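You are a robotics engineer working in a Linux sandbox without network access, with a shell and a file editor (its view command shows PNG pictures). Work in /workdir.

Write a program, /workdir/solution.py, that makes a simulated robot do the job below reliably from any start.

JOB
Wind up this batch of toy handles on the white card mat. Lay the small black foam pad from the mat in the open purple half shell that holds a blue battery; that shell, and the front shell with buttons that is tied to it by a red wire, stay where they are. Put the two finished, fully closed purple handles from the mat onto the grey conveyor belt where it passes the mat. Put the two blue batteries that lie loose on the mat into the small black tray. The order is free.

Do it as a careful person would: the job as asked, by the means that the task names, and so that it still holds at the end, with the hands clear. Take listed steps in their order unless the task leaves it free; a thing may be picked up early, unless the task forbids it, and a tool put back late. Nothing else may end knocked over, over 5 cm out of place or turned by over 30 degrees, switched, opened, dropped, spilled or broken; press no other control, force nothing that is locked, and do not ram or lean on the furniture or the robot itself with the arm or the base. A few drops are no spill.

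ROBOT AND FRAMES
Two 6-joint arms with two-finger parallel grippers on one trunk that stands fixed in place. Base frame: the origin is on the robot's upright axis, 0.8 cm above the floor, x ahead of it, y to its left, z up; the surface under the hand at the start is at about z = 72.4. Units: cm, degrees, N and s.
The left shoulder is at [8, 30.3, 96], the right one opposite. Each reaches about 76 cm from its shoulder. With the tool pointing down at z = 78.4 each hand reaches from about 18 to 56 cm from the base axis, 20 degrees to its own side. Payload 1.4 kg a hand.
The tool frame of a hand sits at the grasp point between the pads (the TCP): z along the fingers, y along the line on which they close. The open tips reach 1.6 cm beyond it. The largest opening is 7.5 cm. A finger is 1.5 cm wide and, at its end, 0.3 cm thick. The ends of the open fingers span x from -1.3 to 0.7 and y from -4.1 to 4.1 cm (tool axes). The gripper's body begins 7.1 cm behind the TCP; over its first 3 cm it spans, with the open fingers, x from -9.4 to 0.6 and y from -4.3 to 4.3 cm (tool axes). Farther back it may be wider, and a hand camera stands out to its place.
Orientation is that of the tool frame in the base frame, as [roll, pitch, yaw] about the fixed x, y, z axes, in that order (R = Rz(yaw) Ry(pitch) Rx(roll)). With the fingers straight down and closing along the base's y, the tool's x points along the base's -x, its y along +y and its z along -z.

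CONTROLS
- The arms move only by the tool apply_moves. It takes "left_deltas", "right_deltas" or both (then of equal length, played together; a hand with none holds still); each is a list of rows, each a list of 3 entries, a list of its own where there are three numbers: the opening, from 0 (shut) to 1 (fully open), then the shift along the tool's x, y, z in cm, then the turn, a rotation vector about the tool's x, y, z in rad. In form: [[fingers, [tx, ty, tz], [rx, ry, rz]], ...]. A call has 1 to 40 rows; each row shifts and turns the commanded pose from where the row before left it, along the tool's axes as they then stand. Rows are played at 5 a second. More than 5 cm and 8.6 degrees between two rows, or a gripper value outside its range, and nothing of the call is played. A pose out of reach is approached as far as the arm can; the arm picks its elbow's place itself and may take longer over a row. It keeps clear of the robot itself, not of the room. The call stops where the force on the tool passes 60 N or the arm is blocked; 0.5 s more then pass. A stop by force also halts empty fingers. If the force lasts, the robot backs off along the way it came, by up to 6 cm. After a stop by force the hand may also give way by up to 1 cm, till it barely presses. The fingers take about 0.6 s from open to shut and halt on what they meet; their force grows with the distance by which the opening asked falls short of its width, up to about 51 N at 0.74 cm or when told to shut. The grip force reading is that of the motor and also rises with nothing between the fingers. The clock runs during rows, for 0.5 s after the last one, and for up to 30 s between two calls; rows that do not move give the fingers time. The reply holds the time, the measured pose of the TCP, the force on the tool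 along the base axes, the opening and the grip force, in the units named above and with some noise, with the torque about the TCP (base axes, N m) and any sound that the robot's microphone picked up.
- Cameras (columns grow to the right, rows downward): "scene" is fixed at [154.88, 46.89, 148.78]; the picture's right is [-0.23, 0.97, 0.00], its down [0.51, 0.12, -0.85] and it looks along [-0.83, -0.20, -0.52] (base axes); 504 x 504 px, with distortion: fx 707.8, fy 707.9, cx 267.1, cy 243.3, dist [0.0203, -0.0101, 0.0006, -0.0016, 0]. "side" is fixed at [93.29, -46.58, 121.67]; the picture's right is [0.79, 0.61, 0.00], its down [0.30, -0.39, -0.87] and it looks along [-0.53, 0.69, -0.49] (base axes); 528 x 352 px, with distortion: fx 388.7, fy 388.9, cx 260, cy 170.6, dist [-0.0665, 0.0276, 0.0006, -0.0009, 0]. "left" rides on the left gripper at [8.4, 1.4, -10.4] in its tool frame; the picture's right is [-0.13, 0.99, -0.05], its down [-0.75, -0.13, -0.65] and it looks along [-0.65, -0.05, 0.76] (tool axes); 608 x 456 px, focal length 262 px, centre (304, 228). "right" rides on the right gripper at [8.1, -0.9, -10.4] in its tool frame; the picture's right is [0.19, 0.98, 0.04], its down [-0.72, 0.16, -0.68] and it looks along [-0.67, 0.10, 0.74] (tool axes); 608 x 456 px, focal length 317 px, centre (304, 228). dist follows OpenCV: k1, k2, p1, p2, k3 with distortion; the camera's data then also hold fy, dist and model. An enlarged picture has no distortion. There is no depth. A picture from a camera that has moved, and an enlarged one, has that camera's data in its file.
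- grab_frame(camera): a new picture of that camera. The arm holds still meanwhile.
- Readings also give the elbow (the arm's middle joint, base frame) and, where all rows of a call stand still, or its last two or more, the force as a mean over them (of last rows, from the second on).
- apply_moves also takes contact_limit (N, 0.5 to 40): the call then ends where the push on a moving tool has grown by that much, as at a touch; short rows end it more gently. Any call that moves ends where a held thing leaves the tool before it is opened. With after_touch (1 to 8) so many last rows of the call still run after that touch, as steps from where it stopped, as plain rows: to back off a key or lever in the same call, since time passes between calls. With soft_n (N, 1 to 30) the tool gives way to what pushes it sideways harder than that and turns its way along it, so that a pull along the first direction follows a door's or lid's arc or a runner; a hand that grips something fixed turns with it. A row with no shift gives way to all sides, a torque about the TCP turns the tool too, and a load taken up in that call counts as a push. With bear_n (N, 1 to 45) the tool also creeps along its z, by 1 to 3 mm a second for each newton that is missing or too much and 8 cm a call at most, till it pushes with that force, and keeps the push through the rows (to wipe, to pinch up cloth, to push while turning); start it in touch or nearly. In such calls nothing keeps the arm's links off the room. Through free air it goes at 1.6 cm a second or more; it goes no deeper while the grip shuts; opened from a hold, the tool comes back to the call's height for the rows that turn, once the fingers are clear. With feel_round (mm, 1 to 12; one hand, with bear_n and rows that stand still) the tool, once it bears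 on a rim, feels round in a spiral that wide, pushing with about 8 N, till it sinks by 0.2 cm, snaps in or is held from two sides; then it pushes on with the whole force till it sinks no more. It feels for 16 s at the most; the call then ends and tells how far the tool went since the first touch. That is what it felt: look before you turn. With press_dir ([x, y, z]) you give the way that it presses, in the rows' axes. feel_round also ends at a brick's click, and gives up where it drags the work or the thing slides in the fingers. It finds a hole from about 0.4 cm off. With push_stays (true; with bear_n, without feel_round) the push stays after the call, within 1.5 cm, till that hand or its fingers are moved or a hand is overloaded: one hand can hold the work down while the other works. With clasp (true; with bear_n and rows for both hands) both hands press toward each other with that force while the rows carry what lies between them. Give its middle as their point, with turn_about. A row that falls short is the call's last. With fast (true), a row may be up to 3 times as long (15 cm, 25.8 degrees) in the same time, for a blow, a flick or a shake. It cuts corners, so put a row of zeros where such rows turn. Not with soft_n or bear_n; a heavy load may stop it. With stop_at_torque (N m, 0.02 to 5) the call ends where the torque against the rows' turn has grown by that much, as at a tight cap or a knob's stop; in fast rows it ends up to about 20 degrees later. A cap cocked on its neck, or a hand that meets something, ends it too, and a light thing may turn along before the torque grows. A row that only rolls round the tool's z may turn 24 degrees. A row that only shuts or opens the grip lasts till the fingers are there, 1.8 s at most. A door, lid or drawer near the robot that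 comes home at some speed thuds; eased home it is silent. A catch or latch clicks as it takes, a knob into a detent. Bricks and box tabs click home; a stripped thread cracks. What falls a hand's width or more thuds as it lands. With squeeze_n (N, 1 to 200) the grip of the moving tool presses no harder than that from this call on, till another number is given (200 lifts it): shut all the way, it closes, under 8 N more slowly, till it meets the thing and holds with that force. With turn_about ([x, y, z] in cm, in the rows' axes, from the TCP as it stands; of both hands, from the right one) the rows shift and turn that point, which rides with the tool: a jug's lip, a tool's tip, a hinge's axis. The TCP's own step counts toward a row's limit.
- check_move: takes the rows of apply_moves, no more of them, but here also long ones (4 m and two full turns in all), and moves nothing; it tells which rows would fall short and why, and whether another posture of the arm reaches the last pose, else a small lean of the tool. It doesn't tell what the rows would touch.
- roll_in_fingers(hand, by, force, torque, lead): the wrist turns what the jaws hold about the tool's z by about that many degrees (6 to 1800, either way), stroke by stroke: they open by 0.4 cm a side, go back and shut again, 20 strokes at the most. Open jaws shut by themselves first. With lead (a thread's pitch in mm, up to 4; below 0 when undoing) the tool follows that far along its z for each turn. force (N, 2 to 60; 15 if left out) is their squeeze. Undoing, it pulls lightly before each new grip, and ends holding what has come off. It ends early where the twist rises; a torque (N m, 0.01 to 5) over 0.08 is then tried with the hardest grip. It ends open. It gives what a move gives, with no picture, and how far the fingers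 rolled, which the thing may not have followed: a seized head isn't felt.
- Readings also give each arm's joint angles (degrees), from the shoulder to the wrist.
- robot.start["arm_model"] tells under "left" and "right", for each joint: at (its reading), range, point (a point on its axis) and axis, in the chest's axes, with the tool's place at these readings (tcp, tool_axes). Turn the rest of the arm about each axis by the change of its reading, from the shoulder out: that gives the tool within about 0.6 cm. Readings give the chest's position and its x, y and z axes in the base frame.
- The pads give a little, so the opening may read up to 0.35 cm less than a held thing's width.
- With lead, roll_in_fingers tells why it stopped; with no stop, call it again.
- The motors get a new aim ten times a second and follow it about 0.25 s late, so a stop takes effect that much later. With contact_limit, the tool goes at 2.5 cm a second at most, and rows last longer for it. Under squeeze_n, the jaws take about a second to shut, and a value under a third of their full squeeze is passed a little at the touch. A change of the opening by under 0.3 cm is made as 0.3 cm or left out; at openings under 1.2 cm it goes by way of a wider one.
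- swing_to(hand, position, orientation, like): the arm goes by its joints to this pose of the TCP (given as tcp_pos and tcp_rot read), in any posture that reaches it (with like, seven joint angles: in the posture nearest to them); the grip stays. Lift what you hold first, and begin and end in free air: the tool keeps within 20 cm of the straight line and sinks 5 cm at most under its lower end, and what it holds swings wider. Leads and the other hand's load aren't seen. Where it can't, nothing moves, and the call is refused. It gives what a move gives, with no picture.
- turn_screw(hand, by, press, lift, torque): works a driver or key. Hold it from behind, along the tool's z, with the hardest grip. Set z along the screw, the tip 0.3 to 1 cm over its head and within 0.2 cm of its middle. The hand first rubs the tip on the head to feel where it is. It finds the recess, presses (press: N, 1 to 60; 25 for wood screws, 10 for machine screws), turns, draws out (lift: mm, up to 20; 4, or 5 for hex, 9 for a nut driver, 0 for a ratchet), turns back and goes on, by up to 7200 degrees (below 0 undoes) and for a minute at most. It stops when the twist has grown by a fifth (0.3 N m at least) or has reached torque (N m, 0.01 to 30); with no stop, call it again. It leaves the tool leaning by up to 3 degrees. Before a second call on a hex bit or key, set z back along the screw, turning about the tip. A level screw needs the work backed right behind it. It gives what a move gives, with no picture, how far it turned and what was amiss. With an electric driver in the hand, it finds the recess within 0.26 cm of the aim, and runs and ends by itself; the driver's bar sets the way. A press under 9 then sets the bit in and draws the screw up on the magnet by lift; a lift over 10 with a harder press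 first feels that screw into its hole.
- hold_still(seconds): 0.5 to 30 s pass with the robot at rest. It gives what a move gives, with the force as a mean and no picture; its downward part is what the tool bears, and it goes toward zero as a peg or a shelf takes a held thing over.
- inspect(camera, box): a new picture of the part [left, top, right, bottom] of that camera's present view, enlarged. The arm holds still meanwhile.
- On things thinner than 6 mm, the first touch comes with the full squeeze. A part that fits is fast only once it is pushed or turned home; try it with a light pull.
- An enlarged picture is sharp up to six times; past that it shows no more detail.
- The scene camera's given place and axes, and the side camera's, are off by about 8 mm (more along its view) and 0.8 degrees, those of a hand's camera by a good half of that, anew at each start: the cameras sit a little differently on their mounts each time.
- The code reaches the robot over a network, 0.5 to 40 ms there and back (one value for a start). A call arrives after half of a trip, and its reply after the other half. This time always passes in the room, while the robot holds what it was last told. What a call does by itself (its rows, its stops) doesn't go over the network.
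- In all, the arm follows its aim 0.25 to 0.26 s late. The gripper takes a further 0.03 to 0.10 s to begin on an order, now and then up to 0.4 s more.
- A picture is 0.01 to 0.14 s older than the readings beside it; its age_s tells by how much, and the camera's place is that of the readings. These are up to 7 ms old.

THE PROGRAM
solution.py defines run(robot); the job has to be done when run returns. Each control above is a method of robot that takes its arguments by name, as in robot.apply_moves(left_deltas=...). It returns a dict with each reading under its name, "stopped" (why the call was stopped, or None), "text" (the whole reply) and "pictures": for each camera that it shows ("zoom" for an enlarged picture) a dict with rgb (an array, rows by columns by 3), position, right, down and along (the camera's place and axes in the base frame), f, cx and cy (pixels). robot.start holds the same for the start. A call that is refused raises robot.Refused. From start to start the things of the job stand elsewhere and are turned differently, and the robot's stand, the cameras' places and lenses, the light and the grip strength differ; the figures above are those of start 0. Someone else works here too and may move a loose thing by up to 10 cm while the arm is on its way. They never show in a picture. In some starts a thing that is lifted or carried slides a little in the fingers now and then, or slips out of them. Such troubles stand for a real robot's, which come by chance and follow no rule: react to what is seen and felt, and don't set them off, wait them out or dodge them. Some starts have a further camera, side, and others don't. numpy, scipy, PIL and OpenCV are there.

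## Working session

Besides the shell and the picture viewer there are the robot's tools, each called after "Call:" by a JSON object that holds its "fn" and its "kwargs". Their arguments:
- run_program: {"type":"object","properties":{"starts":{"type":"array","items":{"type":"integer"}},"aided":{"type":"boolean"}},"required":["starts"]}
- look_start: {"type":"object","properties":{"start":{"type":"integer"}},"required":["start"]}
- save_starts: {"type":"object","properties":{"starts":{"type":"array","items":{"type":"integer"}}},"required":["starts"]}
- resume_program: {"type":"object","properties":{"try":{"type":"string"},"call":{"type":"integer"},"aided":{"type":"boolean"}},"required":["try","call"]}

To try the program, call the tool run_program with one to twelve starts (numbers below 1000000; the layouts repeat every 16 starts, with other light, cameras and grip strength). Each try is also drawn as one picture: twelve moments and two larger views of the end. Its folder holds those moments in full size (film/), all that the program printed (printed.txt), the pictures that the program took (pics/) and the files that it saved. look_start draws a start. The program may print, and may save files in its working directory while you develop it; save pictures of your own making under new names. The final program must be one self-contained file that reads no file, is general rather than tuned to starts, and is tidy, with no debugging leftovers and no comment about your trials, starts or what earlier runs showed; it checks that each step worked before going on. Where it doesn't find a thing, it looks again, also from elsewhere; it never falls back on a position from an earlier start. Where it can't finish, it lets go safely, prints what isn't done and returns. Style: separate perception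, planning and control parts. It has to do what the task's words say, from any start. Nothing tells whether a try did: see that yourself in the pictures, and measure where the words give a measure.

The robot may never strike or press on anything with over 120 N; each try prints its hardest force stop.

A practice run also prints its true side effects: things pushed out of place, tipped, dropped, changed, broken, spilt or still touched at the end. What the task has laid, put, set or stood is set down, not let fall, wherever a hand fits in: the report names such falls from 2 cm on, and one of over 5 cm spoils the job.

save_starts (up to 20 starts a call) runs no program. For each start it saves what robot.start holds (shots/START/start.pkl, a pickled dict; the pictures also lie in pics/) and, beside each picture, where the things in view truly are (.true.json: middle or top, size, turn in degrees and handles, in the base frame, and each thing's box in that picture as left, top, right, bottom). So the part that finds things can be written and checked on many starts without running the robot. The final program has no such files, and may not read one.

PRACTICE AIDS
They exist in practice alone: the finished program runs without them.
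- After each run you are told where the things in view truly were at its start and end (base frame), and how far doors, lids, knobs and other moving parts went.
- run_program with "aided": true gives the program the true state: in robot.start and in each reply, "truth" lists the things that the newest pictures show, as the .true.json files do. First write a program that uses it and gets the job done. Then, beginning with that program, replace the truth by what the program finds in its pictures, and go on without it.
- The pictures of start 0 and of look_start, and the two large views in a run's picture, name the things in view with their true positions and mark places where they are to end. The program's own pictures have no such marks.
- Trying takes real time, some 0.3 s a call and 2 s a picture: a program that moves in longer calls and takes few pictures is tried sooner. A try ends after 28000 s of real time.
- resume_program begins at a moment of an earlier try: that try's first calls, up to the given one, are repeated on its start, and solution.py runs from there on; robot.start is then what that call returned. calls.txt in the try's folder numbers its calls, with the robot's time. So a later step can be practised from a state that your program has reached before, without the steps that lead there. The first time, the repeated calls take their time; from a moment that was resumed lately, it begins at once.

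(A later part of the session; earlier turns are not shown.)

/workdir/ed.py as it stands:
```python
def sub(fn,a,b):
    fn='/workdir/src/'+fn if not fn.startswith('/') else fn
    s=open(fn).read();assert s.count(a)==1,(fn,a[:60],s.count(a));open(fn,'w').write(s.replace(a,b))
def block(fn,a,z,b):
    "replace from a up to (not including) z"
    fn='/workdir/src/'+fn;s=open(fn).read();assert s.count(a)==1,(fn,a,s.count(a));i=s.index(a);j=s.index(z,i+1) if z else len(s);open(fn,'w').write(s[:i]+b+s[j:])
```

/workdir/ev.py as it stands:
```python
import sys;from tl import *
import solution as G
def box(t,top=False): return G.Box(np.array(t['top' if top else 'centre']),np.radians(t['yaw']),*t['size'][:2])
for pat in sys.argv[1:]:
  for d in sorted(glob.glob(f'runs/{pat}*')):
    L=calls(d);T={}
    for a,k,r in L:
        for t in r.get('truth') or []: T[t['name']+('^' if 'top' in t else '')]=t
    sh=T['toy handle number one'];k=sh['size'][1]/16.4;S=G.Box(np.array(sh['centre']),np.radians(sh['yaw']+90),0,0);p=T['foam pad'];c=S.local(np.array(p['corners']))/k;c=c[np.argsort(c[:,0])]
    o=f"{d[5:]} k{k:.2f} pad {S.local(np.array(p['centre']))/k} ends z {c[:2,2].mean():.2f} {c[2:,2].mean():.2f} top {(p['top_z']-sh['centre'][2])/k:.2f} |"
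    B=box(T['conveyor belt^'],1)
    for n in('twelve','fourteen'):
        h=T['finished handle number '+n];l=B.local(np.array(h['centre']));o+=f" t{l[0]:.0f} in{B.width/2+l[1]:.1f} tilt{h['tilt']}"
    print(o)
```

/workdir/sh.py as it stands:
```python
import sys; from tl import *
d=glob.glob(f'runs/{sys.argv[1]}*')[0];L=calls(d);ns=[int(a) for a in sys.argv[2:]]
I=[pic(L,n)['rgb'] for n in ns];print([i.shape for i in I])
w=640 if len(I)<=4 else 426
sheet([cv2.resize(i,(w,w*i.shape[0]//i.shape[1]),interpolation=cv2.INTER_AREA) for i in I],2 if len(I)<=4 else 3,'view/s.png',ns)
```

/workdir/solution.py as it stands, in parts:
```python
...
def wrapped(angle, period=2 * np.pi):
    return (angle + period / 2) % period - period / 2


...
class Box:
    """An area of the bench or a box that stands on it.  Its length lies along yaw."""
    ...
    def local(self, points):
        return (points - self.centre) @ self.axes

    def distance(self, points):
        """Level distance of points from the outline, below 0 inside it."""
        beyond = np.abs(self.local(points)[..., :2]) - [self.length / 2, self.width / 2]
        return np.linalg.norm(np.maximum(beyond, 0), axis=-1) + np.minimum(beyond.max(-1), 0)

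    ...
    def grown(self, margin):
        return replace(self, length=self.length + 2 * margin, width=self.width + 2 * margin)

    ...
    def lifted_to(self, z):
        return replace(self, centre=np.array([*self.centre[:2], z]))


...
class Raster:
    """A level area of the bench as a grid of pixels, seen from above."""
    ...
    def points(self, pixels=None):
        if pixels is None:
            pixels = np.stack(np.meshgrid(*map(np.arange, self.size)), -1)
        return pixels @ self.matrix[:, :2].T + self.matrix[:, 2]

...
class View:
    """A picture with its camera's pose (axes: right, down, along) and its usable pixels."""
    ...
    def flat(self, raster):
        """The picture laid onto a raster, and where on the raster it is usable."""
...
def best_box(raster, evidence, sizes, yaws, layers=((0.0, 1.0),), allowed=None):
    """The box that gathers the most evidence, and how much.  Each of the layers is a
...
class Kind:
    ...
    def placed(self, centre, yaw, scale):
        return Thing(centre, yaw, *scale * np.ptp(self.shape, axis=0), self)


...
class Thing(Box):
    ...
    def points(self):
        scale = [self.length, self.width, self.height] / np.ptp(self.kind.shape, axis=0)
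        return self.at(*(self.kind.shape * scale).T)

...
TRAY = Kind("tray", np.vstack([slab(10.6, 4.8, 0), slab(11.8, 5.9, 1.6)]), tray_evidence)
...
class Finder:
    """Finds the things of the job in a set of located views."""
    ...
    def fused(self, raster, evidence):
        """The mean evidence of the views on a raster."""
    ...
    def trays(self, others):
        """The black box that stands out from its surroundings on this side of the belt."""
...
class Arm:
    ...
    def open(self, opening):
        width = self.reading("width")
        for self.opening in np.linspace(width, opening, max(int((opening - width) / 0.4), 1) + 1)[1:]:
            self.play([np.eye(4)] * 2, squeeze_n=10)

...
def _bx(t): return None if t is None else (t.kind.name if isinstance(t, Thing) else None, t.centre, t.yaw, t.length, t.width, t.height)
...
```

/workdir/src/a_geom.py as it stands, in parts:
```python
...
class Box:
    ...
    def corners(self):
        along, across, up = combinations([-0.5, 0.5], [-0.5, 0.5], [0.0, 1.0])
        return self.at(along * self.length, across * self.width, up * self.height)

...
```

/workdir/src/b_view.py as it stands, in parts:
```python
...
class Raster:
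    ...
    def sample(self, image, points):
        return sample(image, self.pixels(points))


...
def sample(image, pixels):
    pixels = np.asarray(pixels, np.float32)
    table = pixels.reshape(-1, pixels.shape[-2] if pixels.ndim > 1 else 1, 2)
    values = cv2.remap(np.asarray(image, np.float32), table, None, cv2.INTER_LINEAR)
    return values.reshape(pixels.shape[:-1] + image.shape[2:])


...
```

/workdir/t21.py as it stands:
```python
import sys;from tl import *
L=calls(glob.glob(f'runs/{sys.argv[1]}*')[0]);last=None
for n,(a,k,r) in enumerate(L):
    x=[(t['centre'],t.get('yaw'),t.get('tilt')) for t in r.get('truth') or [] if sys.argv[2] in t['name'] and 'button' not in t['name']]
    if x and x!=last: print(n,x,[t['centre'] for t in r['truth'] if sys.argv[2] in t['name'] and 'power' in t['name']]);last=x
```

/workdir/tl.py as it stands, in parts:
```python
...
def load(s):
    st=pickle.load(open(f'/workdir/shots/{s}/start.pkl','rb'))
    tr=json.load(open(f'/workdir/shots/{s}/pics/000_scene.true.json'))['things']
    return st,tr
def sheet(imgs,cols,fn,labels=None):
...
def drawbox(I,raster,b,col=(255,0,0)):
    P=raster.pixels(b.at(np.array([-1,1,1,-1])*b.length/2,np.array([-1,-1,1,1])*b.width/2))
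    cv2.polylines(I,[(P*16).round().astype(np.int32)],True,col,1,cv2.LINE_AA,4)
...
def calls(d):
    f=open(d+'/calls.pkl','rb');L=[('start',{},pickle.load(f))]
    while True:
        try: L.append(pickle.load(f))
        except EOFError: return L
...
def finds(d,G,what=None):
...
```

```bash
cd /workdir && export OMP_NUM_THREADS=1 OPENBLAS_NUM_THREADS=1; python mv.py 017; python ev.py 017; grep -n "LAYOUT\|PLAN\|track\|heard\|STOP\|shut" runs/017_start28/dbg.txt | cut -c1-230; python t21.py 017_start28 tray | head -20; python t21.py 017_start28 "spare battery" | cut -c1-200
```

```text
017_start26 
017_start28 
017_start31 
017_start38 
017_start46 
017_start51 
017_start26 k0.99 pad [-4.11 -0.14  0.91] ends z 1.32 0.46 top 2.02 | t10 in5.7 tilt33 t-10 in5.3 tilt2
017_start28 k1.13 pad [-4.65  0.1   1.06] ends z 1.23 0.84 top 1.59 | t-12 in6.2 tilt2 t8 in10.2 tilt135
017_start31 k1.13 pad [-4.38 -0.1   0.97] ends z 1.19 0.71 top 1.85 | t-12 in5.1 tilt3 t10 in5.8 tilt2
017_start38 k1.10 pad [-4.02 -0.01  1.  ] ends z 0.96 0.96 top 1.46 | t11 in5.4 tilt3 t-10 in8.6 tilt20
017_start46 k1.14 pad [-3.72 -0.07  0.88] ends z 1.23 0.61 top 2.02 | t9 in4.2 tilt2 t-13 in6.3 tilt3
017_start51 k0.98 pad [-3.99  0.15  0.92] ends z 1.53 0.25 top 2.24 | t-10 in14.3 tilt135 t9 in5.6 tilt2
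30:LAYOUT ha[-13.7, -13.6] ha[-10.7, 14.1] fr[-7.9, 0.1] op[-3.4, -0.5] ba[-24.8, 5.5] ba[-15.7, 1.9] tr[-34.5, -0.9] ha[19.0, -19.3] ha[20.2, -4.6] fo[9.5, -5.1] [ -0.   -18.51  -0.2 ]
31:PLAN battery left a-8>-8 b0 open3.1 m10 @-3.0,0.0,36 c2.9 lift3.0 [42.59 12.15 82.15] [44.04 -6.74 82.25]
35:track battery 0.97 1.0 [-0.09  0.18  0.  ] 0
38:track battery 0.93 1.0 [0.09 0.11 0.  ] 0
41:  #38 shut w 1.42 15.6 [42.57 12.15 83.91]
45:track tray 0.93 0.68 [ 0.02 -1.85  0.  ] 2
75:LAYOUT ha[-13.7, -13.5] ha[-11.1, 14.1] fr[-7.9, 0.4] op[-3.4, -0.4] ba[-15.5, 1.9] ba[-24.8, 5.5] tr[-34.5, -0.7] ha[19.0, -19.7] ha[20.2, -5.0] fo[9.4, -5.1] [ -0.   -18.76  -0.2 ]
76:PLAN battery left a-4>-4 b-16 open3.1 m11 @-2.4,0.5,-0 c3.0 lift3.0 [42.67 12.34 82.15] [44.37 -5.99 82.25]
79:track battery 0.87 1.0 [-0.03 -0.03  0.  ] 0
82:track battery 0.71 1.0 [0.09 0.05 0.  ] 0
86:  #79 shut w 1.42 14.8 [42.18 12.45 83.87]
90:track tray 0.92 0.52 [0.11 0.01 0.  ] 2
98:track battery 0.94 1.0 [-0.89 -0.04  0.  ] 0
99:PLAN battery right a0>0 b-16 open3.1 m18 @3.0,-1.1,12 c2.3 lift3.0 [39.84  2.84 82.15] [50.04 -7.13 82.25]
103:track battery 0.88 1.0 [-0.06 -0.02  0.  ] 0
106:track battery 0.62 1.0 [0.08 0.04 0.  ] -1
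110:  #98 shut w 1.42 14.9 [39.47  2.9  83.79]
115:track tray 0.9 0.66 [ 1.12 -0.76  0.  ] -3
122:  #109 STOP out of reach []
126:track battery 1.0 1.0 [-0.26 -0.09  0.  ] 4
127:PLAN handle left a-16>-30 b0 open5.2 m10 @6.7,6.9,0 c4.4 lift2.5 [57.85 15.47 82.15] [68.65 36.43 81.85]
133:track handle 0.99 0.93 [0.23 0.06 0.  ] 1
136:track handle 0.99 0.92 [-0.01  0.    0.  ] 0
141:  #123 shut w 3.66 32.4 [57.86 15.2  84.71]
153:track handle 1.0 0.88 [-0.36  0.51  0.  ] 1
154:PLAN handle left a16>30 b16 open5.2 m7 @-13.4,7.0,0 c3.3 lift3.5 [30.07 15.77 82.15] [69.29 16.32 81.85]
157:track handle 0.99 0.95 [ 0.21 -0.06  0.  ] 0
160:track handle 1.0 0.94 [-0.05 -0.01  0.  ] 0
165:  #145 shut w 3.69 31.3 [29.92 16.24 84.68]
178:track handle -0.0 0.62 [-2.17  2.39  0.  ] 14
201:LAYOUT ha[-14.5, -29.2]* ha[6.7, -26.2]* fr[-7.9, 0.2] op[-3.4, -0.6] ba[-35.6, -1.8]* tr[-34.8, -0.7] ha[19.0, -19.3] ha[19.7, -4.6] fo[9.5, -5.1] [ -0.   -18.51  -0.2 ]
202:PLAN foam pad left a-0>-0 b0 open3.3 m25 @-4.7,-0.0,0 c1.3 lift4.0 [47.49 37.83 82.15] [39.55 23.72 83.2 ]
205:track pad 0.84 [-0.08 -0.1   0.  ]
208:track pad 0.69 [0.11 0.16 0.  ]
211:  #194 shut w 1.22 1.2 [47.25 37.83 83.81]
215:track open shell 0.86 0.38 [-0.36 -0.    0.  ] 1
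246:LAYOUT ha[-14.3, -29.2]* ha[6.6, -26.2]* fr[-7.9, 0.2] op[-3.5, -0.6] ba[-34.9, -1.4]* ba[-36.7, -4.4]* tr[-34.7, -0.6] ha[19.0, -19.7] ha[20.2, -5.0] fo[-4.1, 4.9]* [ -0.   -18.76  -0.2 ]
0 [([40.0, 2.8, 83.0], -103.0, 0), ([42.8, 12.1, 83.0], -97.0, 0)] []
39 [([40.0, 2.8, 83.0], -103.0, 0), ([42.7, 12.2, 86.1], -97.0, 0)] []
40 [([40.0, 2.8, 83.0], -103.0, 0), ([44.1, -6.7, 86.0], -47.0, 1)] []
42 [([40.0, 2.8, 83.0], -103.0, 0), ([42.7, 12.2, 86.1], -97.0, 0)] []
43 [([40.0, 2.8, 83.0], -103.0, 0), ([42.8, 12.3, 85.3], -97.0, 0)] []
44 [([40.0, 2.8, 83.0], -103.0, 0), ([42.7, 12.3, 84.3], -97.0, 0)] []
45 [([40.0, 2.8, 83.0], -103.0, 0), ([42.8, 12.3, 83.3], -97.0, 0)] []
46 [([40.0, 2.8, 83.0], -103.0, 0), ([42.8, 12.3, 83.0], -97.0, 0)] []
80 [([40.0, 2.8, 83.0], -103.0, 0), ([42.9, 12.3, 86.3], -97.0, 0)] []
81 [([40.0, 2.8, 83.0], -103.0, 0), ([44.5, -5.9, 86.0], -86.0, 1)] []
83 [([40.0, 2.8, 83.0], -103.0, 0), ([44.6, -5.8, 84.8], -84.0, 0)] []
85 [([40.0, 2.8, 83.0], -103.0, 0), ([44.7, -5.9, 84.1], -84.0, 1)] []
86 [([40.0, 2.8, 83.0], -103.0, 0), ([44.7, -5.9, 83.1], -84.0, 0)] []
98 [([40.0, 2.8, 83.0], -104.0, 0), ([44.7, -5.9, 83.1], -84.0, 0)] []
99 [([39.9, 2.7, 85.5], -103.0, 1), ([44.7, -5.9, 83.1], -84.0, 0)] []
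100 [([39.9, 2.7, 85.8], -103.0, 1), ([44.7, -5.9, 83.1], -84.0, 0)] []
101 [([49.9, -6.8, 86.5], -72.0, 1), ([44.7, -5.9, 83.1], -84.0, 0)] []
103 [([51.5, -7.6, 85.8], -75.0, 0), ([44.7, -5.9, 83.1], -84.0, 0)] []
105 [([51.5, -7.7, 85.2], -75.0, 0), ([44.7, -5.9, 83.1], -84.0, 0)] []
106 [([51.6, -7.7, 84.8], -75.0, 0), ([44.7, -5.9, 83.1], -84.0, 0)] []
107 [([52.1, -7.6, 84.7], -76.0, 2), ([45.4, -6.0, 85.2], -87.0, 19)] []
108 [([52.3, -7.6, 84.6], -76.0, 3), ([48.5, -6.7, 84.8], -171.0, 89)] []
109 [([51.0, -7.7, 83.9], -76.0, 19), ([48.4, -6.5, 83.1], -83.0, 90)] []
110 [([50.8, -8.1, 83.9], -78.0, 19), ([47.5, -6.7, 83.1], 99.0, 90)] []Traceback (most recent call last):
  File "/workdir/t21.py", line 4, in <module>
    x=[(t['centre'],t.get('yaw'),t.get('tilt')) for t in r.get('truth') or [] if sys.argv[2] in t['name'] and 'button' not in t['name']]
        ~^^^^^^^^^^
KeyError: 'centre'
```

```bash
cd /workdir && export OMP_NUM_THREADS=1 OPENBLAS_NUM_THREADS=1; cat tk.py; python tk.py tray 4 017_start28
```

```text
# tk.py KIND N PATS... : re-run tracking on recorded pictures, show the N worst
import sys,time;from tl import *
import solution as G
G.DBG=lambda *a: None
kind,N=sys.argv[1],int(sys.argv[2]);R=[]
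for pat in sys.argv[3:]:
  for d in sorted(glob.glob(f'runs/{pat}*')):
    seenp=set()
    for r in finds(d,G,'track'):
        if not r.thing.kind.name.startswith(kind): continue
        key=tuple(np.round(r.views[0].pose[:3,3]/1.5))
        if key in seenp: continue
        seenp.add(key)
        S=G.Silhouettes(r.views,r.white,r.thing,r.things);f=S.fitted(r.thing);sh,seen=S.support(f)
        v=r.views[0];ra=G.Raster(S.raster.area,300/S.raster.area.width);rgb,ok=v.flat(ra)
        ev=cv2.resize(np.float32(r.thing.kind.evidence(G.Colours(*v.flat(S.raster),r.white),10)),ra.size)
        a=u8(255*(np.clip(rgb,0,255)/255)**.7);b=u8(np.dstack([127+127*ev*ok]*3))
        for I in(a,b):
            for t,c in((r.thing,(255,0,0)),(f,(0,255,0))): cv2.polylines(I,[cv2.convexHull(ra.cast(v.pose[:3,3],t.points()).astype(np.int32))],True,c,1)
        R.append((sh,f"{d[5:8]}_{d.split('start')[1]}#{r.n} {sh:.2f}",np.hstack([a,b])))
R.sort(key=lambda x:x[0]);print(np.array([x[0] for x in R]));R=R[:N]
sheet([x[2] for x in R],max(1,1450//R[0][2].shape[1]),'view/s.png',[x[1] for x in R])
[0.9  0.92 0.93]
```

View /workdir/view/s.png

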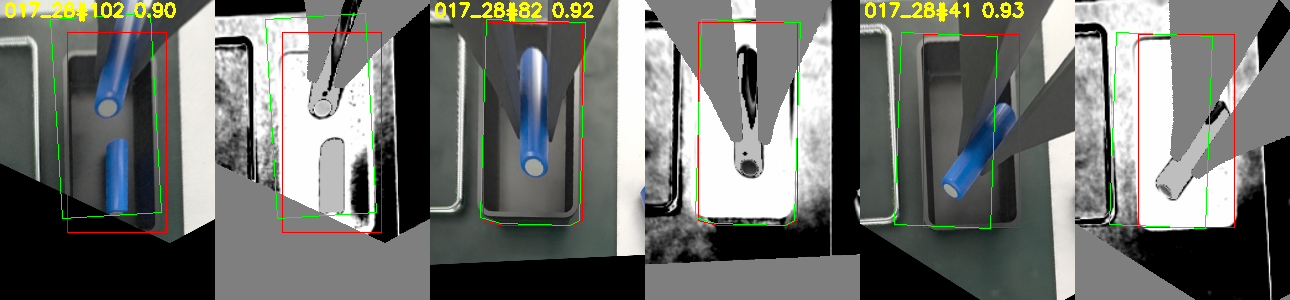

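```bash
cd /workdir && export OMP_NUM_THREADS=1 OPENBLAS_NUM_THREADS=1; cat > t32.py <<'E'
# collect tray tracking records with truth-based reference
import sys;from tl import *
import solution as G
G.DBG=lambda *a: None
out=[]
for d in sorted(glob.glob('runs/01[2-7]_*')):
    if not os.path.exists(d+'/finder.pkl'): continue
    L=calls(d);T={}
    for n,(a,k,r) in enumerate(L):
        for t in r.get('truth') or []:
            T.setdefault(t['name']+('^' if 'top' in t else ''),[]).append((n,t))
    names=[k for k in T if 'tray' in k]
    try: R=list(finds(d,G))
    except Exception as e: print(d,e);continue
    lay=R[0]
    sh=[t for t in lay.things if t.kind is G.OPEN_SHELL][0];tr=[t for t in lay.things if t.kind is G.TRAY]
    bs=[t for t in lay.things if t.kind is G.BATTERY]
    tb=[np.array(t['centre']) for n,t in T['spare battery'] if n<=lay.n]
    off=np.mean([min((b.centre-p for p in tb),key=lambda v:np.linalg.norm(v[:2])) for b in bs],0) if tb and bs else np.zeros(3)
    if d.endswith('28'): print(names,[T[k][0][1] for k in names])
    cand=[t for k in names for n,t in T[k] if n<=lay.n]
    if not tr or not cand: print(d,'none');continue
    tt=min(cand,key=lambda t:np.linalg.norm((np.array(t.get('centre',t.get('top')))-tr[0].centre)[:2]))
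    p=np.array(tt.get('centre',tt.get('top')))+off
    print(d[5:],tt['name'],'survey err',tr[0].local(p)[:2],round(G.wrapped(tr[0].yaw-np.radians(tt['yaw']),np.pi/2)/G.DEG,1),np.array(tt['size'])/(lay.mat.width/G.MAT_WIDTH),round(tr[0].length/11.8/(lay.mat.width/G.MAT_WIDTH),2),[r.thing.local(r.found.centre)[:2].round(1).tolist() if r.found else None for r in R if r.what=='track' and r.thing.kind is G.TRAY])
    for r in R:
        if r.what=='track' and r.thing.kind is G.TRAY:
            v=r.views[0];out.append((d[5:]+f'#{r.n}',(np.uint8(v.rgb),v.pose,v.lens,v.usable>0),G._bx(r.thing),[G._bx(t) for t in r.things],r.white,p,np.radians(tt['yaw']),G._bx(r.mat)))
pickle.dump(out,open('view/trays.pkl','wb'));print(len(out))
E
python t32.py
```

```text
012_start0 small parts tray survey err [-0.06 -0.17] -0.3 [ 4.7  10.59] 0.99 [[0.2, -0.1], [-0.6, 0.1]]
012_start11 small parts tray survey err [-0.11  0.21] -0.6 [ 4.78 10.71] 1.01 [[-0.0, 0.1], [-0.1, 0.6]]
013_start13 small parts tray survey err [-0.09  0.07] -0.3 [ 4.74 10.79] 1.02 [[0.4, 0.4], [0.4, -0.6]]
013_start2 small parts tray survey err [0.01 0.17] -1.0 [ 4.63 10.52] 0.99 [[0.1, 0.2], [-0.2, -0.1]]
013_start27 small parts tray survey err [-0.13  0.07] -0.2 [ 4.7  10.52] 0.99 [[0.3, 0.1], [-0.1, -0.1]]
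013_start4 small parts tray survey err [ 0.27 -0.01] -2.0 [ 4.73 10.6 ] 1.0 [[-0.1, -0.1], [0.1, -0.2]]
014_start17 small parts tray survey err [ 0.01 -0.06] -0.2 [ 4.67 10.62] 1.0 [[0.1, 0.2], [-0.3, 0.3]]
014_start21 small parts tray survey err [ 0.07 -0.08] 0.2 [ 4.78 10.79] 1.02 [[0.0, 0.1], [-0.0, -0.0]]
014_start22 small parts tray survey err [-0.01 -0.  ] 0.5 [ 4.78 10.87] 1.01 [[0.9, -0.3], [-0.6, 0.2]]
014_start23 small parts tray survey err [-0.12 -0.32] -0.3 [ 4.58 10.46] 0.96 [[0.2, 0.2], None]
014_start24 small parts tray survey err [0.07 0.05] 0.2 [ 4.74 10.75] 1.01 [[0.4, -0.3], [-0.3, -0.0]]
014_start25 small parts tray survey err [-0.22  0.02] 0.7 [ 4.75 10.67] 1.0 [[0.2, -0.5], [-0.0, 0.5]]
014_start30 small parts tray survey err [0.03 0.09] -0.2 [ 4.73 10.59] 0.99 []
014_start35 small parts tray survey err [0.04 0.29] 0.0 [ 4.74 10.72] 1.04 [[-0.0, -0.1], [0.2, 0.3]]
016_start39 small parts tray survey err [-0.28 -0.7 ] -0.6 [ 4.69 10.72] 0.94 [[-0.1, -0.0], [0.4, -0.1]]
017_start26 small parts tray survey err [-0.09 -0.  ] -0.1 [ 4.66 10.64] 1.01 [[0.0, 0.0], [-0.1, 0.2]]
['small parts tray^', 'shell tray', 'small parts tray'] [{'name': 'small parts tray', 'top': [47.0, -6.5, 82.3], 'size': [5.3, 12.0], 'yaw': -85.0}, {'name': 'shell tray', 'centre': [44.2, -28.3, 84.5], 'size': [18.3, 26.8, 4.8], 'yaw': -88.0, 'tilt': 0, 'foot_top_z': [82.1, 86.9]}, {'name': 'small parts tray', 'centre': [47.0, -6.5, 83.1], 'size': [6.8, 13.5, 1.9], 'yaw': -85.0, 'tilt': 0, 'foot_top_z': [82.1, 84.0]}]
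017_start28 small parts tray survey err [-0.21 -0.06] 2.3 [ 4.67 10.58] 1.02 [None, [0.1, 0.0], [1.1, -0.8]]
017_start31 small parts tray survey err [-1.15  9.66] -0.1 [ 4.75 10.75] 1.01 [[0.0, 0.0], [-0.1, -0.0]]
017_start38 small parts tray survey err [0.09 0.17] 0.5 [ 4.6  10.46] 0.96 [[-0.3, 0.1], [0.2, 0.0]]
017_start46 small parts tray survey err [0.17 0.16] -1.0 [ 4.68 10.49] 0.99 [[0.9, -0.3], [-1.0, 0.4]]
017_start51 small parts tray survey err [-0.    0.22] 0.1 [ 4.64 10.49] 1.0 [[0.1, -0.0], [0.1, 0.2]]
41
```

```bash
cd /workdir && export OMP_NUM_THREADS=1 OPENBLAS_NUM_THREADS=1; python sh.py 017_start28 41 82 102 104; sed -n 108,127p runs/017_start28/dbg.txt
```

```text
[(456, 608, 3), (456, 608, 3), (456, 608, 3), (456, 608, 3)]
  #96 r p0.4 [39.49  2.9  84.73] err [0.07 0.04 0.05] Fz 2.9 w 3.14 pl 0.51 sag -0.19
  #97 r p0.4 [39.51  2.9  83.95] err [-0.02  0.02  0.08] Fz 1.5 w 3.14 pl 0.51 sag -0.23
  #98 shut w 1.42 14.9 [39.47  2.9  83.79]
  #99 r p0.8 [39.53  2.91 86.95] err [-0.04 -0.15 -0.63] Fz -1.6 w 1.42 pl 0.61 sag 0.03
  #100 r p0.8 [39.53  2.91 86.95] err [-0.12 -0.09 -0.27] Fz -1.7 w 1.42 pl 0.61 sag 0.16
  #101 r p1.6 [49.74 -7.23 86.95] err [-0.11  0.01  0.1 ] Fz -0.7 w 1.42 pl 0.65 sag 0.12
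  #102 sight 0 slack [0. 0. 0. 0. 0. 0.]
track tray 0.9 0.66 [ 1.12 -0.76  0.  ] -3
  #103 r p0.8 [50.87 -8.04 86.05] err [-0.08  0.12  0.09] Fz -1.0 w 1.42 pl 0.65 sag 0.08
  #104 sight 0 slack [ 0.  0.  0. -0.  0.  0.]
  #105 r p0.4 [50.82 -7.96 85.44] err [-0.04  0.07  0.14] Fz 2.2 w 1.42 pl 0.65 sag 0.01
  #106 r p0.4 [50.85 -8.   84.74] err [0.05 0.1  0.38] Fz 4.3 w 1.42 pl 0.64 sag -0.19
  #107 r p0.4 [50.87 -8.04 84.05] err [0.44 0.18 0.86] Fz 4.1 w 1.42 pl 0.65 sag -0.62
  #108 r p0.4 [50.87 -8.04 84.05] err [0.55 0.32 0.77] Fz 3.9 w 1.42 pl 0.65 sag -1.01
  #109 STOP out of reach []
  #109 open 1.9 1.93
  #110 r p0.4 [50.87 -8.04 89.05] err [-0.95 -0.31 -1.35] Fz -1.9 w 1.93 pl 0.8 sag -0.42
  #111 sight 0 slack [ 0.  0.  0. -0.  0.  0.]
track battery 1.0 1.0 [-0.26 -0.09  0.  ] 4
PLAN handle left a-16>-30 b0 open5.2 m10 @6.7,6.9,0 c4.4 lift2.5 [57.85 15.47 82.15] [68.65 36.43 81.85]
```

View /workdir/view/s.png

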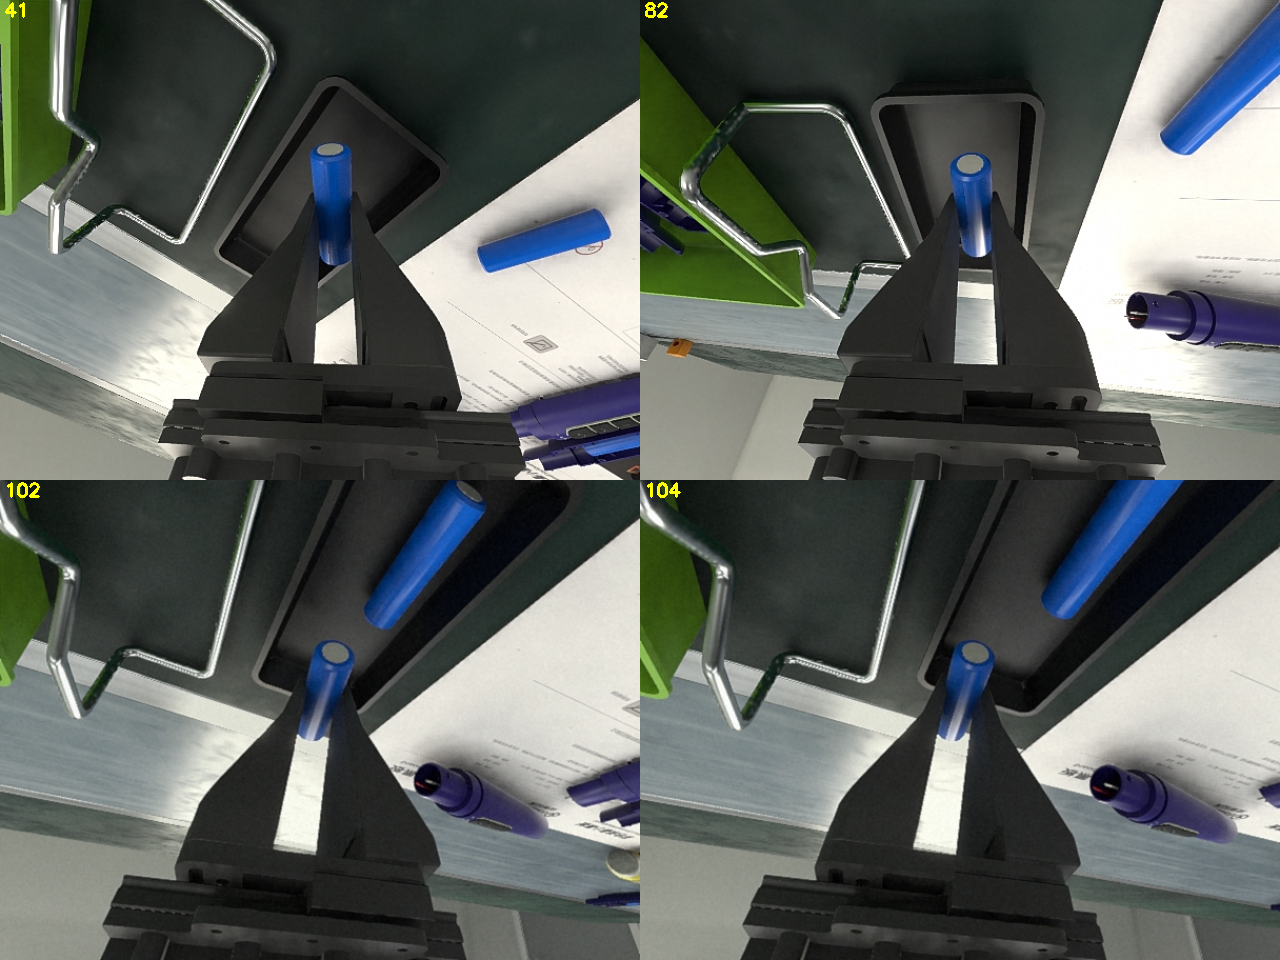

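```bash
cd /workdir && export OMP_NUM_THREADS=1 OPENBLAS_NUM_THREADS=1; cat > t33.py <<'E'
import sys,time,types;from tl import *
import solution as G
from dataclasses import replace
G.DBG=lambda *a: None
K={k.name:k for k in vars(G).values() if isinstance(k,G.Kind)}
def bx(b): return None if b is None else G.Box(*b[1:]) if b[0] is None else G.Thing(*b[1:],K[b[0]])
def rim_evidence(colours, scale):
    shade=np.float32(np.log(colours.grey))
    disc=cv2.getStructuringElement(cv2.MORPH_ELLIPSE,(2*round(0.35*scale)+1,)*2)
    ridge=cv2.morphologyEx(shade,cv2.MORPH_TOPHAT,disc)
    return np.clip(ridge/0.15,0,1)*(~colours.blue)
R=[]
for name,v,thing,things,white,p,yaw,mat in pickle.load(open('view/trays.pkl','rb')):
    v=G.View(np.float32(v[0]),v[1],v[2],np.float32(v[3]));tray=bx(thing);mat=bx(mat)
    F=G.Finder(types.SimpleNamespace(mat=mat,white=white),[v])
    t0=time.time()
    model=G.TRAY.placed(tray.centre,tray.yaw,F.scale)
    ra=G.Raster(model.grown(3).lifted_to(tray.centre[2]+model.height),12)
    ev=F.fused(ra,rim_evidence);seen=F.fused(ra,lambda c,s:1.0)
    e=ev-0.3*seen
    box,score=G.best_box(ra,e,[(model.length*s,model.width*s) for s in(.98,1,1.02)],tray.yaw+np.arange(-6,7)*G.DEG,((0,1),(-0.3,-1)),np.linalg.norm(ra.points()-ra.area.centre,axis=-1)<2.5)
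    d=box.distance(ra.points());band=(d<0)&(d>-0.3)
    sh=ev[band].sum()/seen[band].sum();sn=seen[band].mean()*1.3
    l=tray.local(box.centre)
    print(name,'share %.2f seen %.2f'%(sh,sn),l[:2],round((box.yaw-tray.yaw)/G.DEG),round(box.length/model.length,2),'true',box.local(p)[:2],round(G.wrapped(box.yaw-yaw,np.pi/2)/G.DEG,1),round(time.time()-t0,2))
    rgb,ok=v.flat(ra);a=u8(255*(np.clip(rgb,0,255)/255)**.6);b=u8(np.dstack([ev*330]*3))
    drawbox(a,ra,box.grown(.15),(0,255,0));R.append((sh,name[1:3]+'_'+name.split('start')[1],np.vstack([a,b])))
R.sort(key=lambda x:x[0]);R=R[:18]
sheet([x[2] for x in R],6,'view/s.png',[x[1] for x in R])
E
python t33.py
```

```text
012_start0#40 share 0.70 seen 0.75 [-0.08 -0.04] 0 1.02 true [ 0.02 -0.12] -0.3 0.04
012_start0#62 share 0.79 seen 0.83 [-0.83  0.13] 1 1.02 true [ 0.54 -0.21] -0.4 0.03
012_start11#42 share 0.81 seen 0.72 [-0.04  0.04] -1 1.0 true [-0.07  0.17] -1.6 0.04
012_start11#60 share 0.96 seen 0.64 [0.38 0.54] 1 1.0 true [-0.47 -0.43] -0.7 0.04
013_start13#43 share 0.79 seen 0.92 [0.38 0.29] 0 1.02 true [-0.46 -0.22] -0.3 0.03
013_start13#62 share 0.61 seen 0.80 [-0.29 -0.29] -1 1.02 true [-0.2  -0.03] 0.8 0.04
013_start2#41 share 0.82 seen 0.70 [-0.04  0.04] 1 1.0 true [0.06 0.12] -0.0 0.04
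013_start2#58 share 0.83 seen 0.87 [ 0.04 -0.12] -1 1.0 true [-0.13  0.09] 0.7 0.04
013_start27#44 share 0.74 seen 0.77 [ 0.13 -0.  ] -1 1.0 true [-0.25  0.07] -1.2 0.04
013_start27#62 share 0.82 seen 0.90 [-0.29 -0.08] 1 1.02 true [-0.1   0.05] -1.1 0.04
013_start4#40 share 0.77 seen 0.76 [ 0.08 -0.04] 1 1.02 true [0.19 0.02] -1.0 0.04
013_start4#58 share 0.77 seen 0.87 [ 0.17 -0.21] -1 1.0 true [0.25 0.24] -1.0 0.04
014_start17#41 share 0.66 seen 0.73 [0.29 0.08] 0 1.02 true [-0.28 -0.14] -0.2 0.03
014_start17#61 share 0.66 seen 0.78 [-0.29  0.33] 0 1.02 true [ 0.23 -0.56] 1.1 0.03
014_start21#40 share 0.65 seen 0.89 [0.08 0.08] 0 1.02 true [-0.01 -0.17] 0.2 0.03
014_start21#59 share 0.60 seen 0.90 [-0.08  0.  ] 0 1.02 true [ 0.12 -0.16] 0.4 0.03
014_start22#43 share 0.57 seen 0.79 [ 0.08 -0.  ] -2 1.02 true [-0.09 -0.01] -1.5 0.03
014_start22#62 share 0.74 seen 0.71 [-0.83  0.25] 4 1.02 true [-0.12 -0.09] -1.4 0.04
014_start23#43 share 0.83 seen 0.99 [-0.17  0.33] -1 0.98 true [ 0.06 -0.65] -1.3 0.04
014_start23#59 share 0.65 seen 0.53 [-2.17  1.17] -1 0.98 true [ 1.94 -1.71] -2.8 0.04
014_start24#47 share 0.67 seen 0.76 [ 0.08 -0.25] 0 0.98 true [-0.02  0.3 ] 0.2 0.03
014_start24#65 share 0.72 seen 0.71 [-0.17  0.08] 1 0.98 true [-0.17  0.23] -0.3 0.04
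014_start25#43 share 0.53 seen 0.69 [-1.17 -0.46] -3 1.02 true [0.92 0.53] -2.3 0.04
014_start25#65 share 0.78 seen 0.74 [-0.25  0.63] -2 1.02 true [-0.15 -0.06] 0.0 0.04
014_start35#46 share 0.73 seen 0.73 [ 0.   -0.04] 0 1.02 true [0.04 0.33] 0.0 0.03
014_start35#95 share 0.52 seen 0.74 [0.   0.21] -6 1.02 true [0.01 0.33] 5.4 0.03
016_start39#40 share 0.75 seen 0.66 [-0.08  0.17] -1 0.98 true [-0.18 -0.87] -1.6 0.04
016_start39#59 share 0.77 seen 0.74 [ 0.08 -0.08] 0 0.98 true [-0.23 -0.59] -1.6 0.04
017_start26#40 share 0.87 seen 0.86 [-0.08  0.  ] 0 1.02 true [-0. -0.] -0.1 0.03
017_start26#59 share 0.82 seen 0.65 [-0.   -0.08] -3 1.02 true [-0.12  0.07] -0.9 0.03
017_start28#41 share 0.83 seen 0.74 [-0.04 -0.29] -3 1.02 true [-0.18  0.22] -0.7 0.04
017_start28#82 share 0.78 seen 0.66 [ 0.38 -0.29] 1 1.02 true [-0.38  0.21] 0.1 0.04
017_start28#102 share 0.88 seen 0.65 [-0.79 -0.37] -1 0.98 true [0.67 0.29] -0.2 0.04
017_start31#39 share 0.87 seen 0.74 [ 0.13 -0.  ] 0 1.02 true [-1.28  9.66] -0.1 0.04
017_start31#58 share 0.84 seen 0.84 [ 0.04 -0.  ] -1 1.02 true [-1.24  9.65] -0.1 0.04
017_start38#41 share 0.79 seen 0.79 [-0.04  0.12] -1 1.0 true [0.13 0.04] -0.5 0.03
017_start38#59 share 0.83 seen 0.74 [0.21 0.12] -3 1.0 true [ 0.18 -0.02] -0.9 0.04
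017_start46#45 share 0.67 seen 0.73 [ 0.83 -0.33] 1 1.02 true [-0.66  0.51] -0.0 0.04
017_start46#66 share 0.90 seen 0.90 [-1.17  0.33] 0 0.98 true [0.45 0.17] -0.5 0.04
017_start51#40 share 0.61 seen 0.76 [ 0.12 -2.29] 1 1.0 true [-0.08  2.51] 1.1 0.03
017_start51#58 share 0.66 seen 0.76 [-0.04  0.21] 1 1.0 true [-0.02  0.04] -0.1 0.03
```

View /workdir/view/s.png

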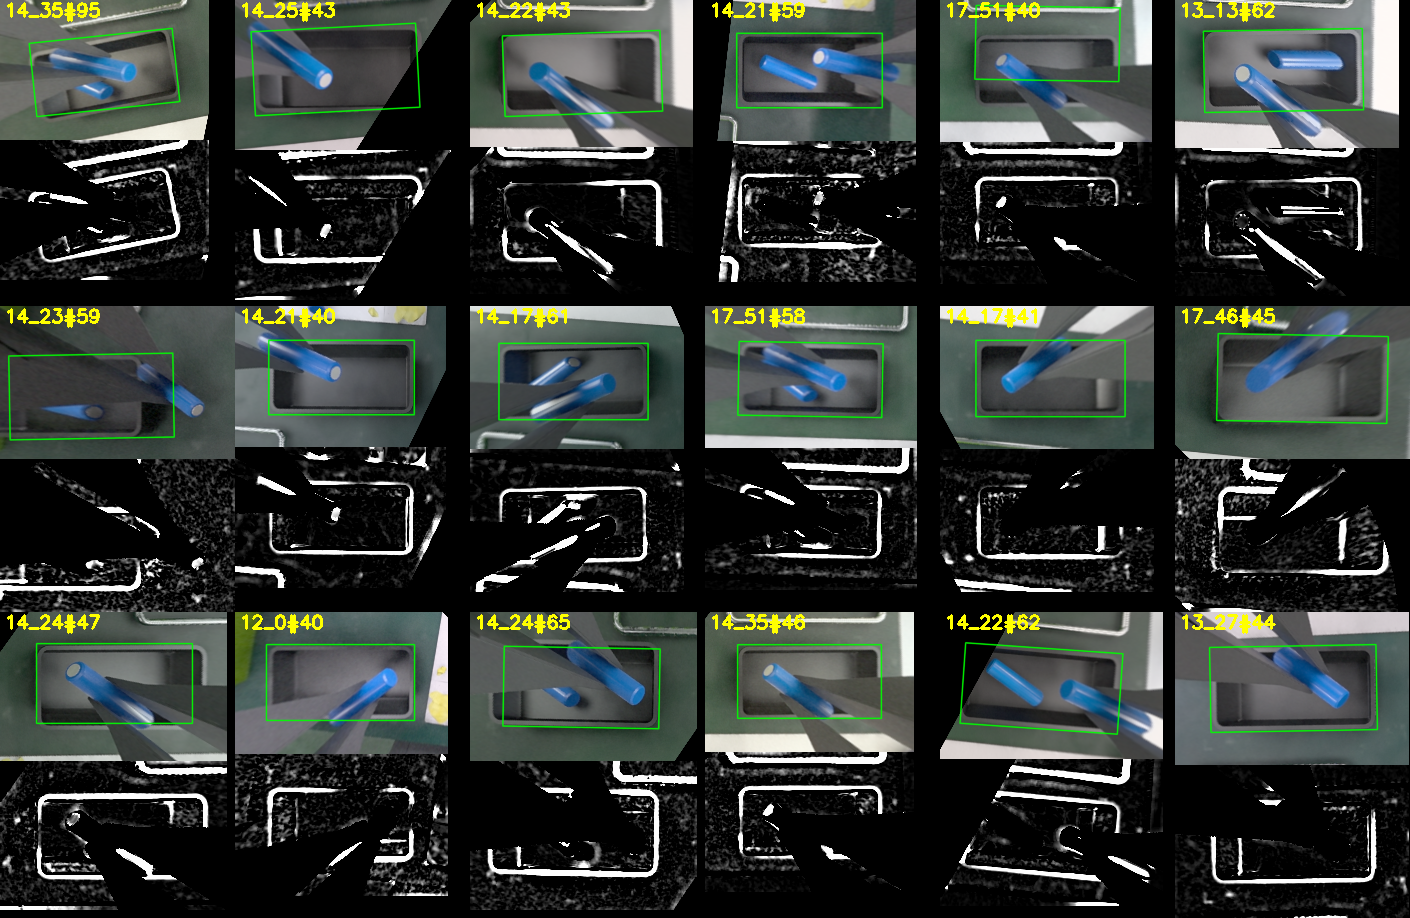

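```bash
cd /workdir && export OMP_NUM_THREADS=1 OPENBLAS_NUM_THREADS=1; python - <<'E'
from ed import *
sub('/workdir/t33.py',"[(model.length*s,model.width*s) for s in(.98,1,1.02)],tray.yaw+np.arange(-6,7)*G.DEG,((0,1),(-0.3,-1)),np.linalg.norm(ra.points()-ra.area.centre,axis=-1)<2.5)","[(model.length*s,model.width*(s+q)) for s in np.arange(.94,1.13,.015) for q in (-.03,0,.03)],tray.yaw+np.arange(-6,7)*G.DEG,((0,1),(-0.3,-1)),np.linalg.norm(ra.points()-ra.area.centre,axis=-1)<1.5)")
sub('/workdir/t33.py',"    l=tray.local(box.centre)\n","""    l=tray.local(box.centre)
    cs=box.grown(-.15).corners()[[0,2,6,4]];P=np.linspace(cs,np.roll(cs,-1,0),24)[2:-2]
    e4,s4=ra.sample(ev,P).mean(0),ra.sample(seen,P).mean(0)
""")
sub('/workdir/t33.py',"round(box.length/model.length,2),'true',box.local(p)[:2],round(G.wrapped(box.yaw-yaw,np.pi/2)/G.DEG,1),round(time.time()-t0,2))","round(box.length/model.length,2),round(box.width/model.width,2),'true',box.local(p)[:2],round(G.wrapped(box.yaw-yaw,np.pi/2)/G.DEG,1),(e4+.1)/(s4+.1))")
E
python t33.py | cut -c2-3,10-; sed -i "s/if sys.argv\[2\] in t\['name'\] and 'button' not in t\['name'\]\]/if sys.argv[2] in t['name'] and 'button' not in t['name'] and 'centre' in t]/" t21.py; python t21.py 014_start35 "parts tray"; cat runs/014_start35/printed.txt
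```

```text
120#40 share 0.70 seen 0.74 [-0.08 -0.04] 0 1.03 1.03 true [ 0.02 -0.12] -0.3 [0.96 0.89 0.66 0.69]
120#62 share 0.84 seen 0.83 [-0.92  0.13] 1 1.04 1.04 true [ 0.63 -0.21] -0.4 [1.   1.   0.99 0.93]
1211#42 share 0.84 seen 0.73 [-0.04  0.04] 0 1.0 1.03 true [-0.07  0.17] -0.6 [0.99 1.   0.98 0.8 ]
1211#60 share 0.96 seen 0.64 [0.38 0.54] 1 1.0 1.0 true [-0.47 -0.43] -0.7 [0.81 1.   1.   1.  ]
1313#43 share 0.78 seen 0.92 [0.46 0.29] 0 1.03 1.03 true [-0.54 -0.22] -0.3 [0.97 0.94 0.76 0.97]
1313#62 share 0.63 seen 0.81 [-0.29 -0.29] -1 1.03 1.03 true [-0.2  -0.03] 0.8 [0.65 0.84 0.99 0.71]
132#41 share 0.87 seen 0.71 [-0.04  0.04] 1 1.0 1.03 true [0.06 0.12] -0.0 [0.67 1.   0.99 1.  ]
132#58 share 0.93 seen 0.88 [ 0.04 -0.21] -2 1.0 1.03 true [-0.13  0.17] -0.3 [1.   1.   0.88 1.  ]
1327#44 share 0.71 seen 0.77 [0.13 0.17] -1 1.0 0.97 true [-0.25 -0.1 ] -1.2 [1.   1.   0.93 0.23]
1327#62 share 0.88 seen 0.91 [-0.04 -0.08] 1 0.98 1.01 true [-0.35  0.05] -1.1 [0.77 0.98 0.98 1.  ]
134#40 share 0.75 seen 0.78 [ 0.08 -0.04] 1 1.02 1.02 true [0.19 0.02] -1.0 [0.99 0.85 0.42 0.98]
134#58 share 0.84 seen 0.88 [-0.08 -0.21] -1 0.97 0.97 true [0.5  0.24] -1.0 [1.   1.   0.47 0.95]
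1417#41 share 0.66 seen 0.73 [0.21 0.08] 0 1.02 1.05 true [-0.19 -0.14] -0.2 [0.89 1.   0.48 0.57]
1417#61 share 0.76 seen 0.77 [-0.29  0.33] -1 1.02 1.05 true [ 0.24 -0.55] 0.1 [0.5  0.87 0.86 0.99]
1421#40 share 0.72 seen 0.88 [0. 0.] 0 1.04 1.04 true [ 0.07 -0.08] 0.2 [0.54 1.   0.99 0.83]
1421#59 share 0.72 seen 0.91 [-0.08 -0.08] 0 1.02 1.05 true [ 0.12 -0.07] 0.4 [0.98 0.99 0.47 0.74]
1422#43 share 0.62 seen 0.79 [0.   0.08] 0 1.03 1.06 true [-0.01 -0.09] 0.5 [0.53 0.85 1.   0.63]
1422#62 share 0.86 seen 0.71 [-0.83  0.25] 5 1.02 1.05 true [-0.12 -0.09] -0.4 [1.   1.   0.78 1.  ]
1423#43 share 0.85 seen 0.96 [-0.42  0.33] 0 1.02 1.02 true [ 0.3  -0.66] -0.3 [0.34 1.   1.   1.  ]
1423#59 share 0.54 seen 0.63 [-1.    1.08] -1 1.04 1.01 true [ 0.78 -1.64] -2.8 [0.96 0.76 0.16 0.76]
1424#47 share 0.90 seen 0.76 [0.75 0.08] 0 1.09 1.09 true [-0.68 -0.03] 0.2 [0.76 1.   1.   1.  ]
1424#65 share 0.92 seen 0.70 [-0.83 -0.33] 1 1.09 1.12 true [0.51 0.63] -0.3 [1. 1. 1. 1.]
1425#43 share 0.82 seen 0.66 [-1.   -0.54] -1 1.04 1.08 true [0.77 0.57] -0.3 [0.78 1.   0.91 0.84]
1425#65 share 0.77 seen 0.73 [-0.25  0.63] -2 1.02 1.02 true [-0.15 -0.06] 0.0 [0.97 0.77 0.81 0.99]
1435#46 share 0.83 seen 0.74 [0.08 0.04] 0 1.03 1.06 true [-0.05  0.25] 0.0 [0.88 0.92 1.   1.  ]
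1435#95 share 0.54 seen 0.75 [0.   0.21] -6 1.03 1.06 true [0.01 0.33] 5.4 [0.81 0.53 0.8  0.68]
1639#40 share 0.86 seen 0.65 [-0.    0.17] -1 0.98 1.01 true [-0.27 -0.87] -1.6 [0.29 1.   1.   1.  ]
1639#59 share 0.83 seen 0.73 [-0.33 -0.17] 0 1.04 1.01 true [ 0.19 -0.5 ] -1.6 [0.42 0.96 1.   0.98]
1726#40 share 0.84 seen 0.86 [-0.08  0.  ] 0 1.02 1.05 true [-0. -0.] -0.1 [1.   0.97 0.94 1.  ]
1726#59 share 0.84 seen 0.63 [0. 0.] -2 1.02 1.05 true [-0.12 -0.01] 0.1 [0.9  0.98 1.   1.  ]
1728#41 share 0.84 seen 0.74 [ 0.04 -0.21] -2 1.03 1.06 true [-0.25  0.13] 0.3 [1.   0.87 1.   1.  ]
1728#82 share 0.86 seen 0.67 [ 0.38 -0.38] 1 1.03 1.06 true [-0.38  0.3 ] 0.1 [0.62 1.   1.   1.  ]
1728#102 share 0.89 seen 0.64 [-1.04 -0.38] -1 1.02 0.99 true [0.92 0.3 ] -0.2 [1.   0.95 0.86 1.  ]
1731#39 share 0.87 seen 0.73 [ 0.13 -0.  ] 0 1.02 1.02 true [-1.28  9.66] -0.1 [0.91 1.   1.   1.  ]
1731#58 share 0.86 seen 0.84 [ 0.04 -0.  ] -1 1.02 1.02 true [-1.24  9.65] -0.1 [0.98 0.99 0.87 1.  ]
1738#41 share 0.79 seen 0.79 [-0.04  0.12] -1 1.0 1.0 true [0.13 0.04] -0.5 [0.51 0.9  1.   1.  ]
1738#59 share 0.84 seen 0.74 [0.21 0.12] -2 1.0 1.03 true [ 0.18 -0.02] 0.1 [0.98 0.96 0.9  1.  ]
1746#45 share 0.68 seen 0.71 [ 0.92 -0.33] 1 1.03 1.03 true [-0.74  0.51] -0.0 [0.68 0.75 1.   0.85]
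1746#66 share 0.90 seen 0.90 [-1.17  0.33] 0 0.98 0.98 true [0.45 0.17] -0.5 [1.   1.   0.58 1.  ]
1751#40 share 0.64 seen 0.73 [0.04 0.04] 0 1.0 1.03 true [-0.04  0.18] 0.1 [0.84 0.59 0.46 0.97]
1751#58 share 0.73 seen 0.76 [-0.04  0.21] 1 1.0 1.03 true [-0.02  0.04] -0.1 [0.53 0.9  1.   0.91]
0 [([40.9, -6.3, 72.5], -89.0, 0)] []
Looking again: the battery isn't where it was expected.
Looking again: the handle isn't where it was expected.
Looking again: the foam pad isn't where it was expected.
Looking again: the foam pad isn't where it was expected.
Looking again: the foam pad isn't where it was expected.
Looking again: the foam pad isn't where it was expected.
Looking again: no way was found to move the battery.
Looking again: the foam pad isn't where it was expected.
Looking again: the foam pad isn't where it was expected.
Looking again: the foam pad isn't where it was expected.
Looking again: no way was found to move the battery.
Not done: 2 x battery not seen at its goal.
Not done: 1 x foam pad not seen at its goal.
```

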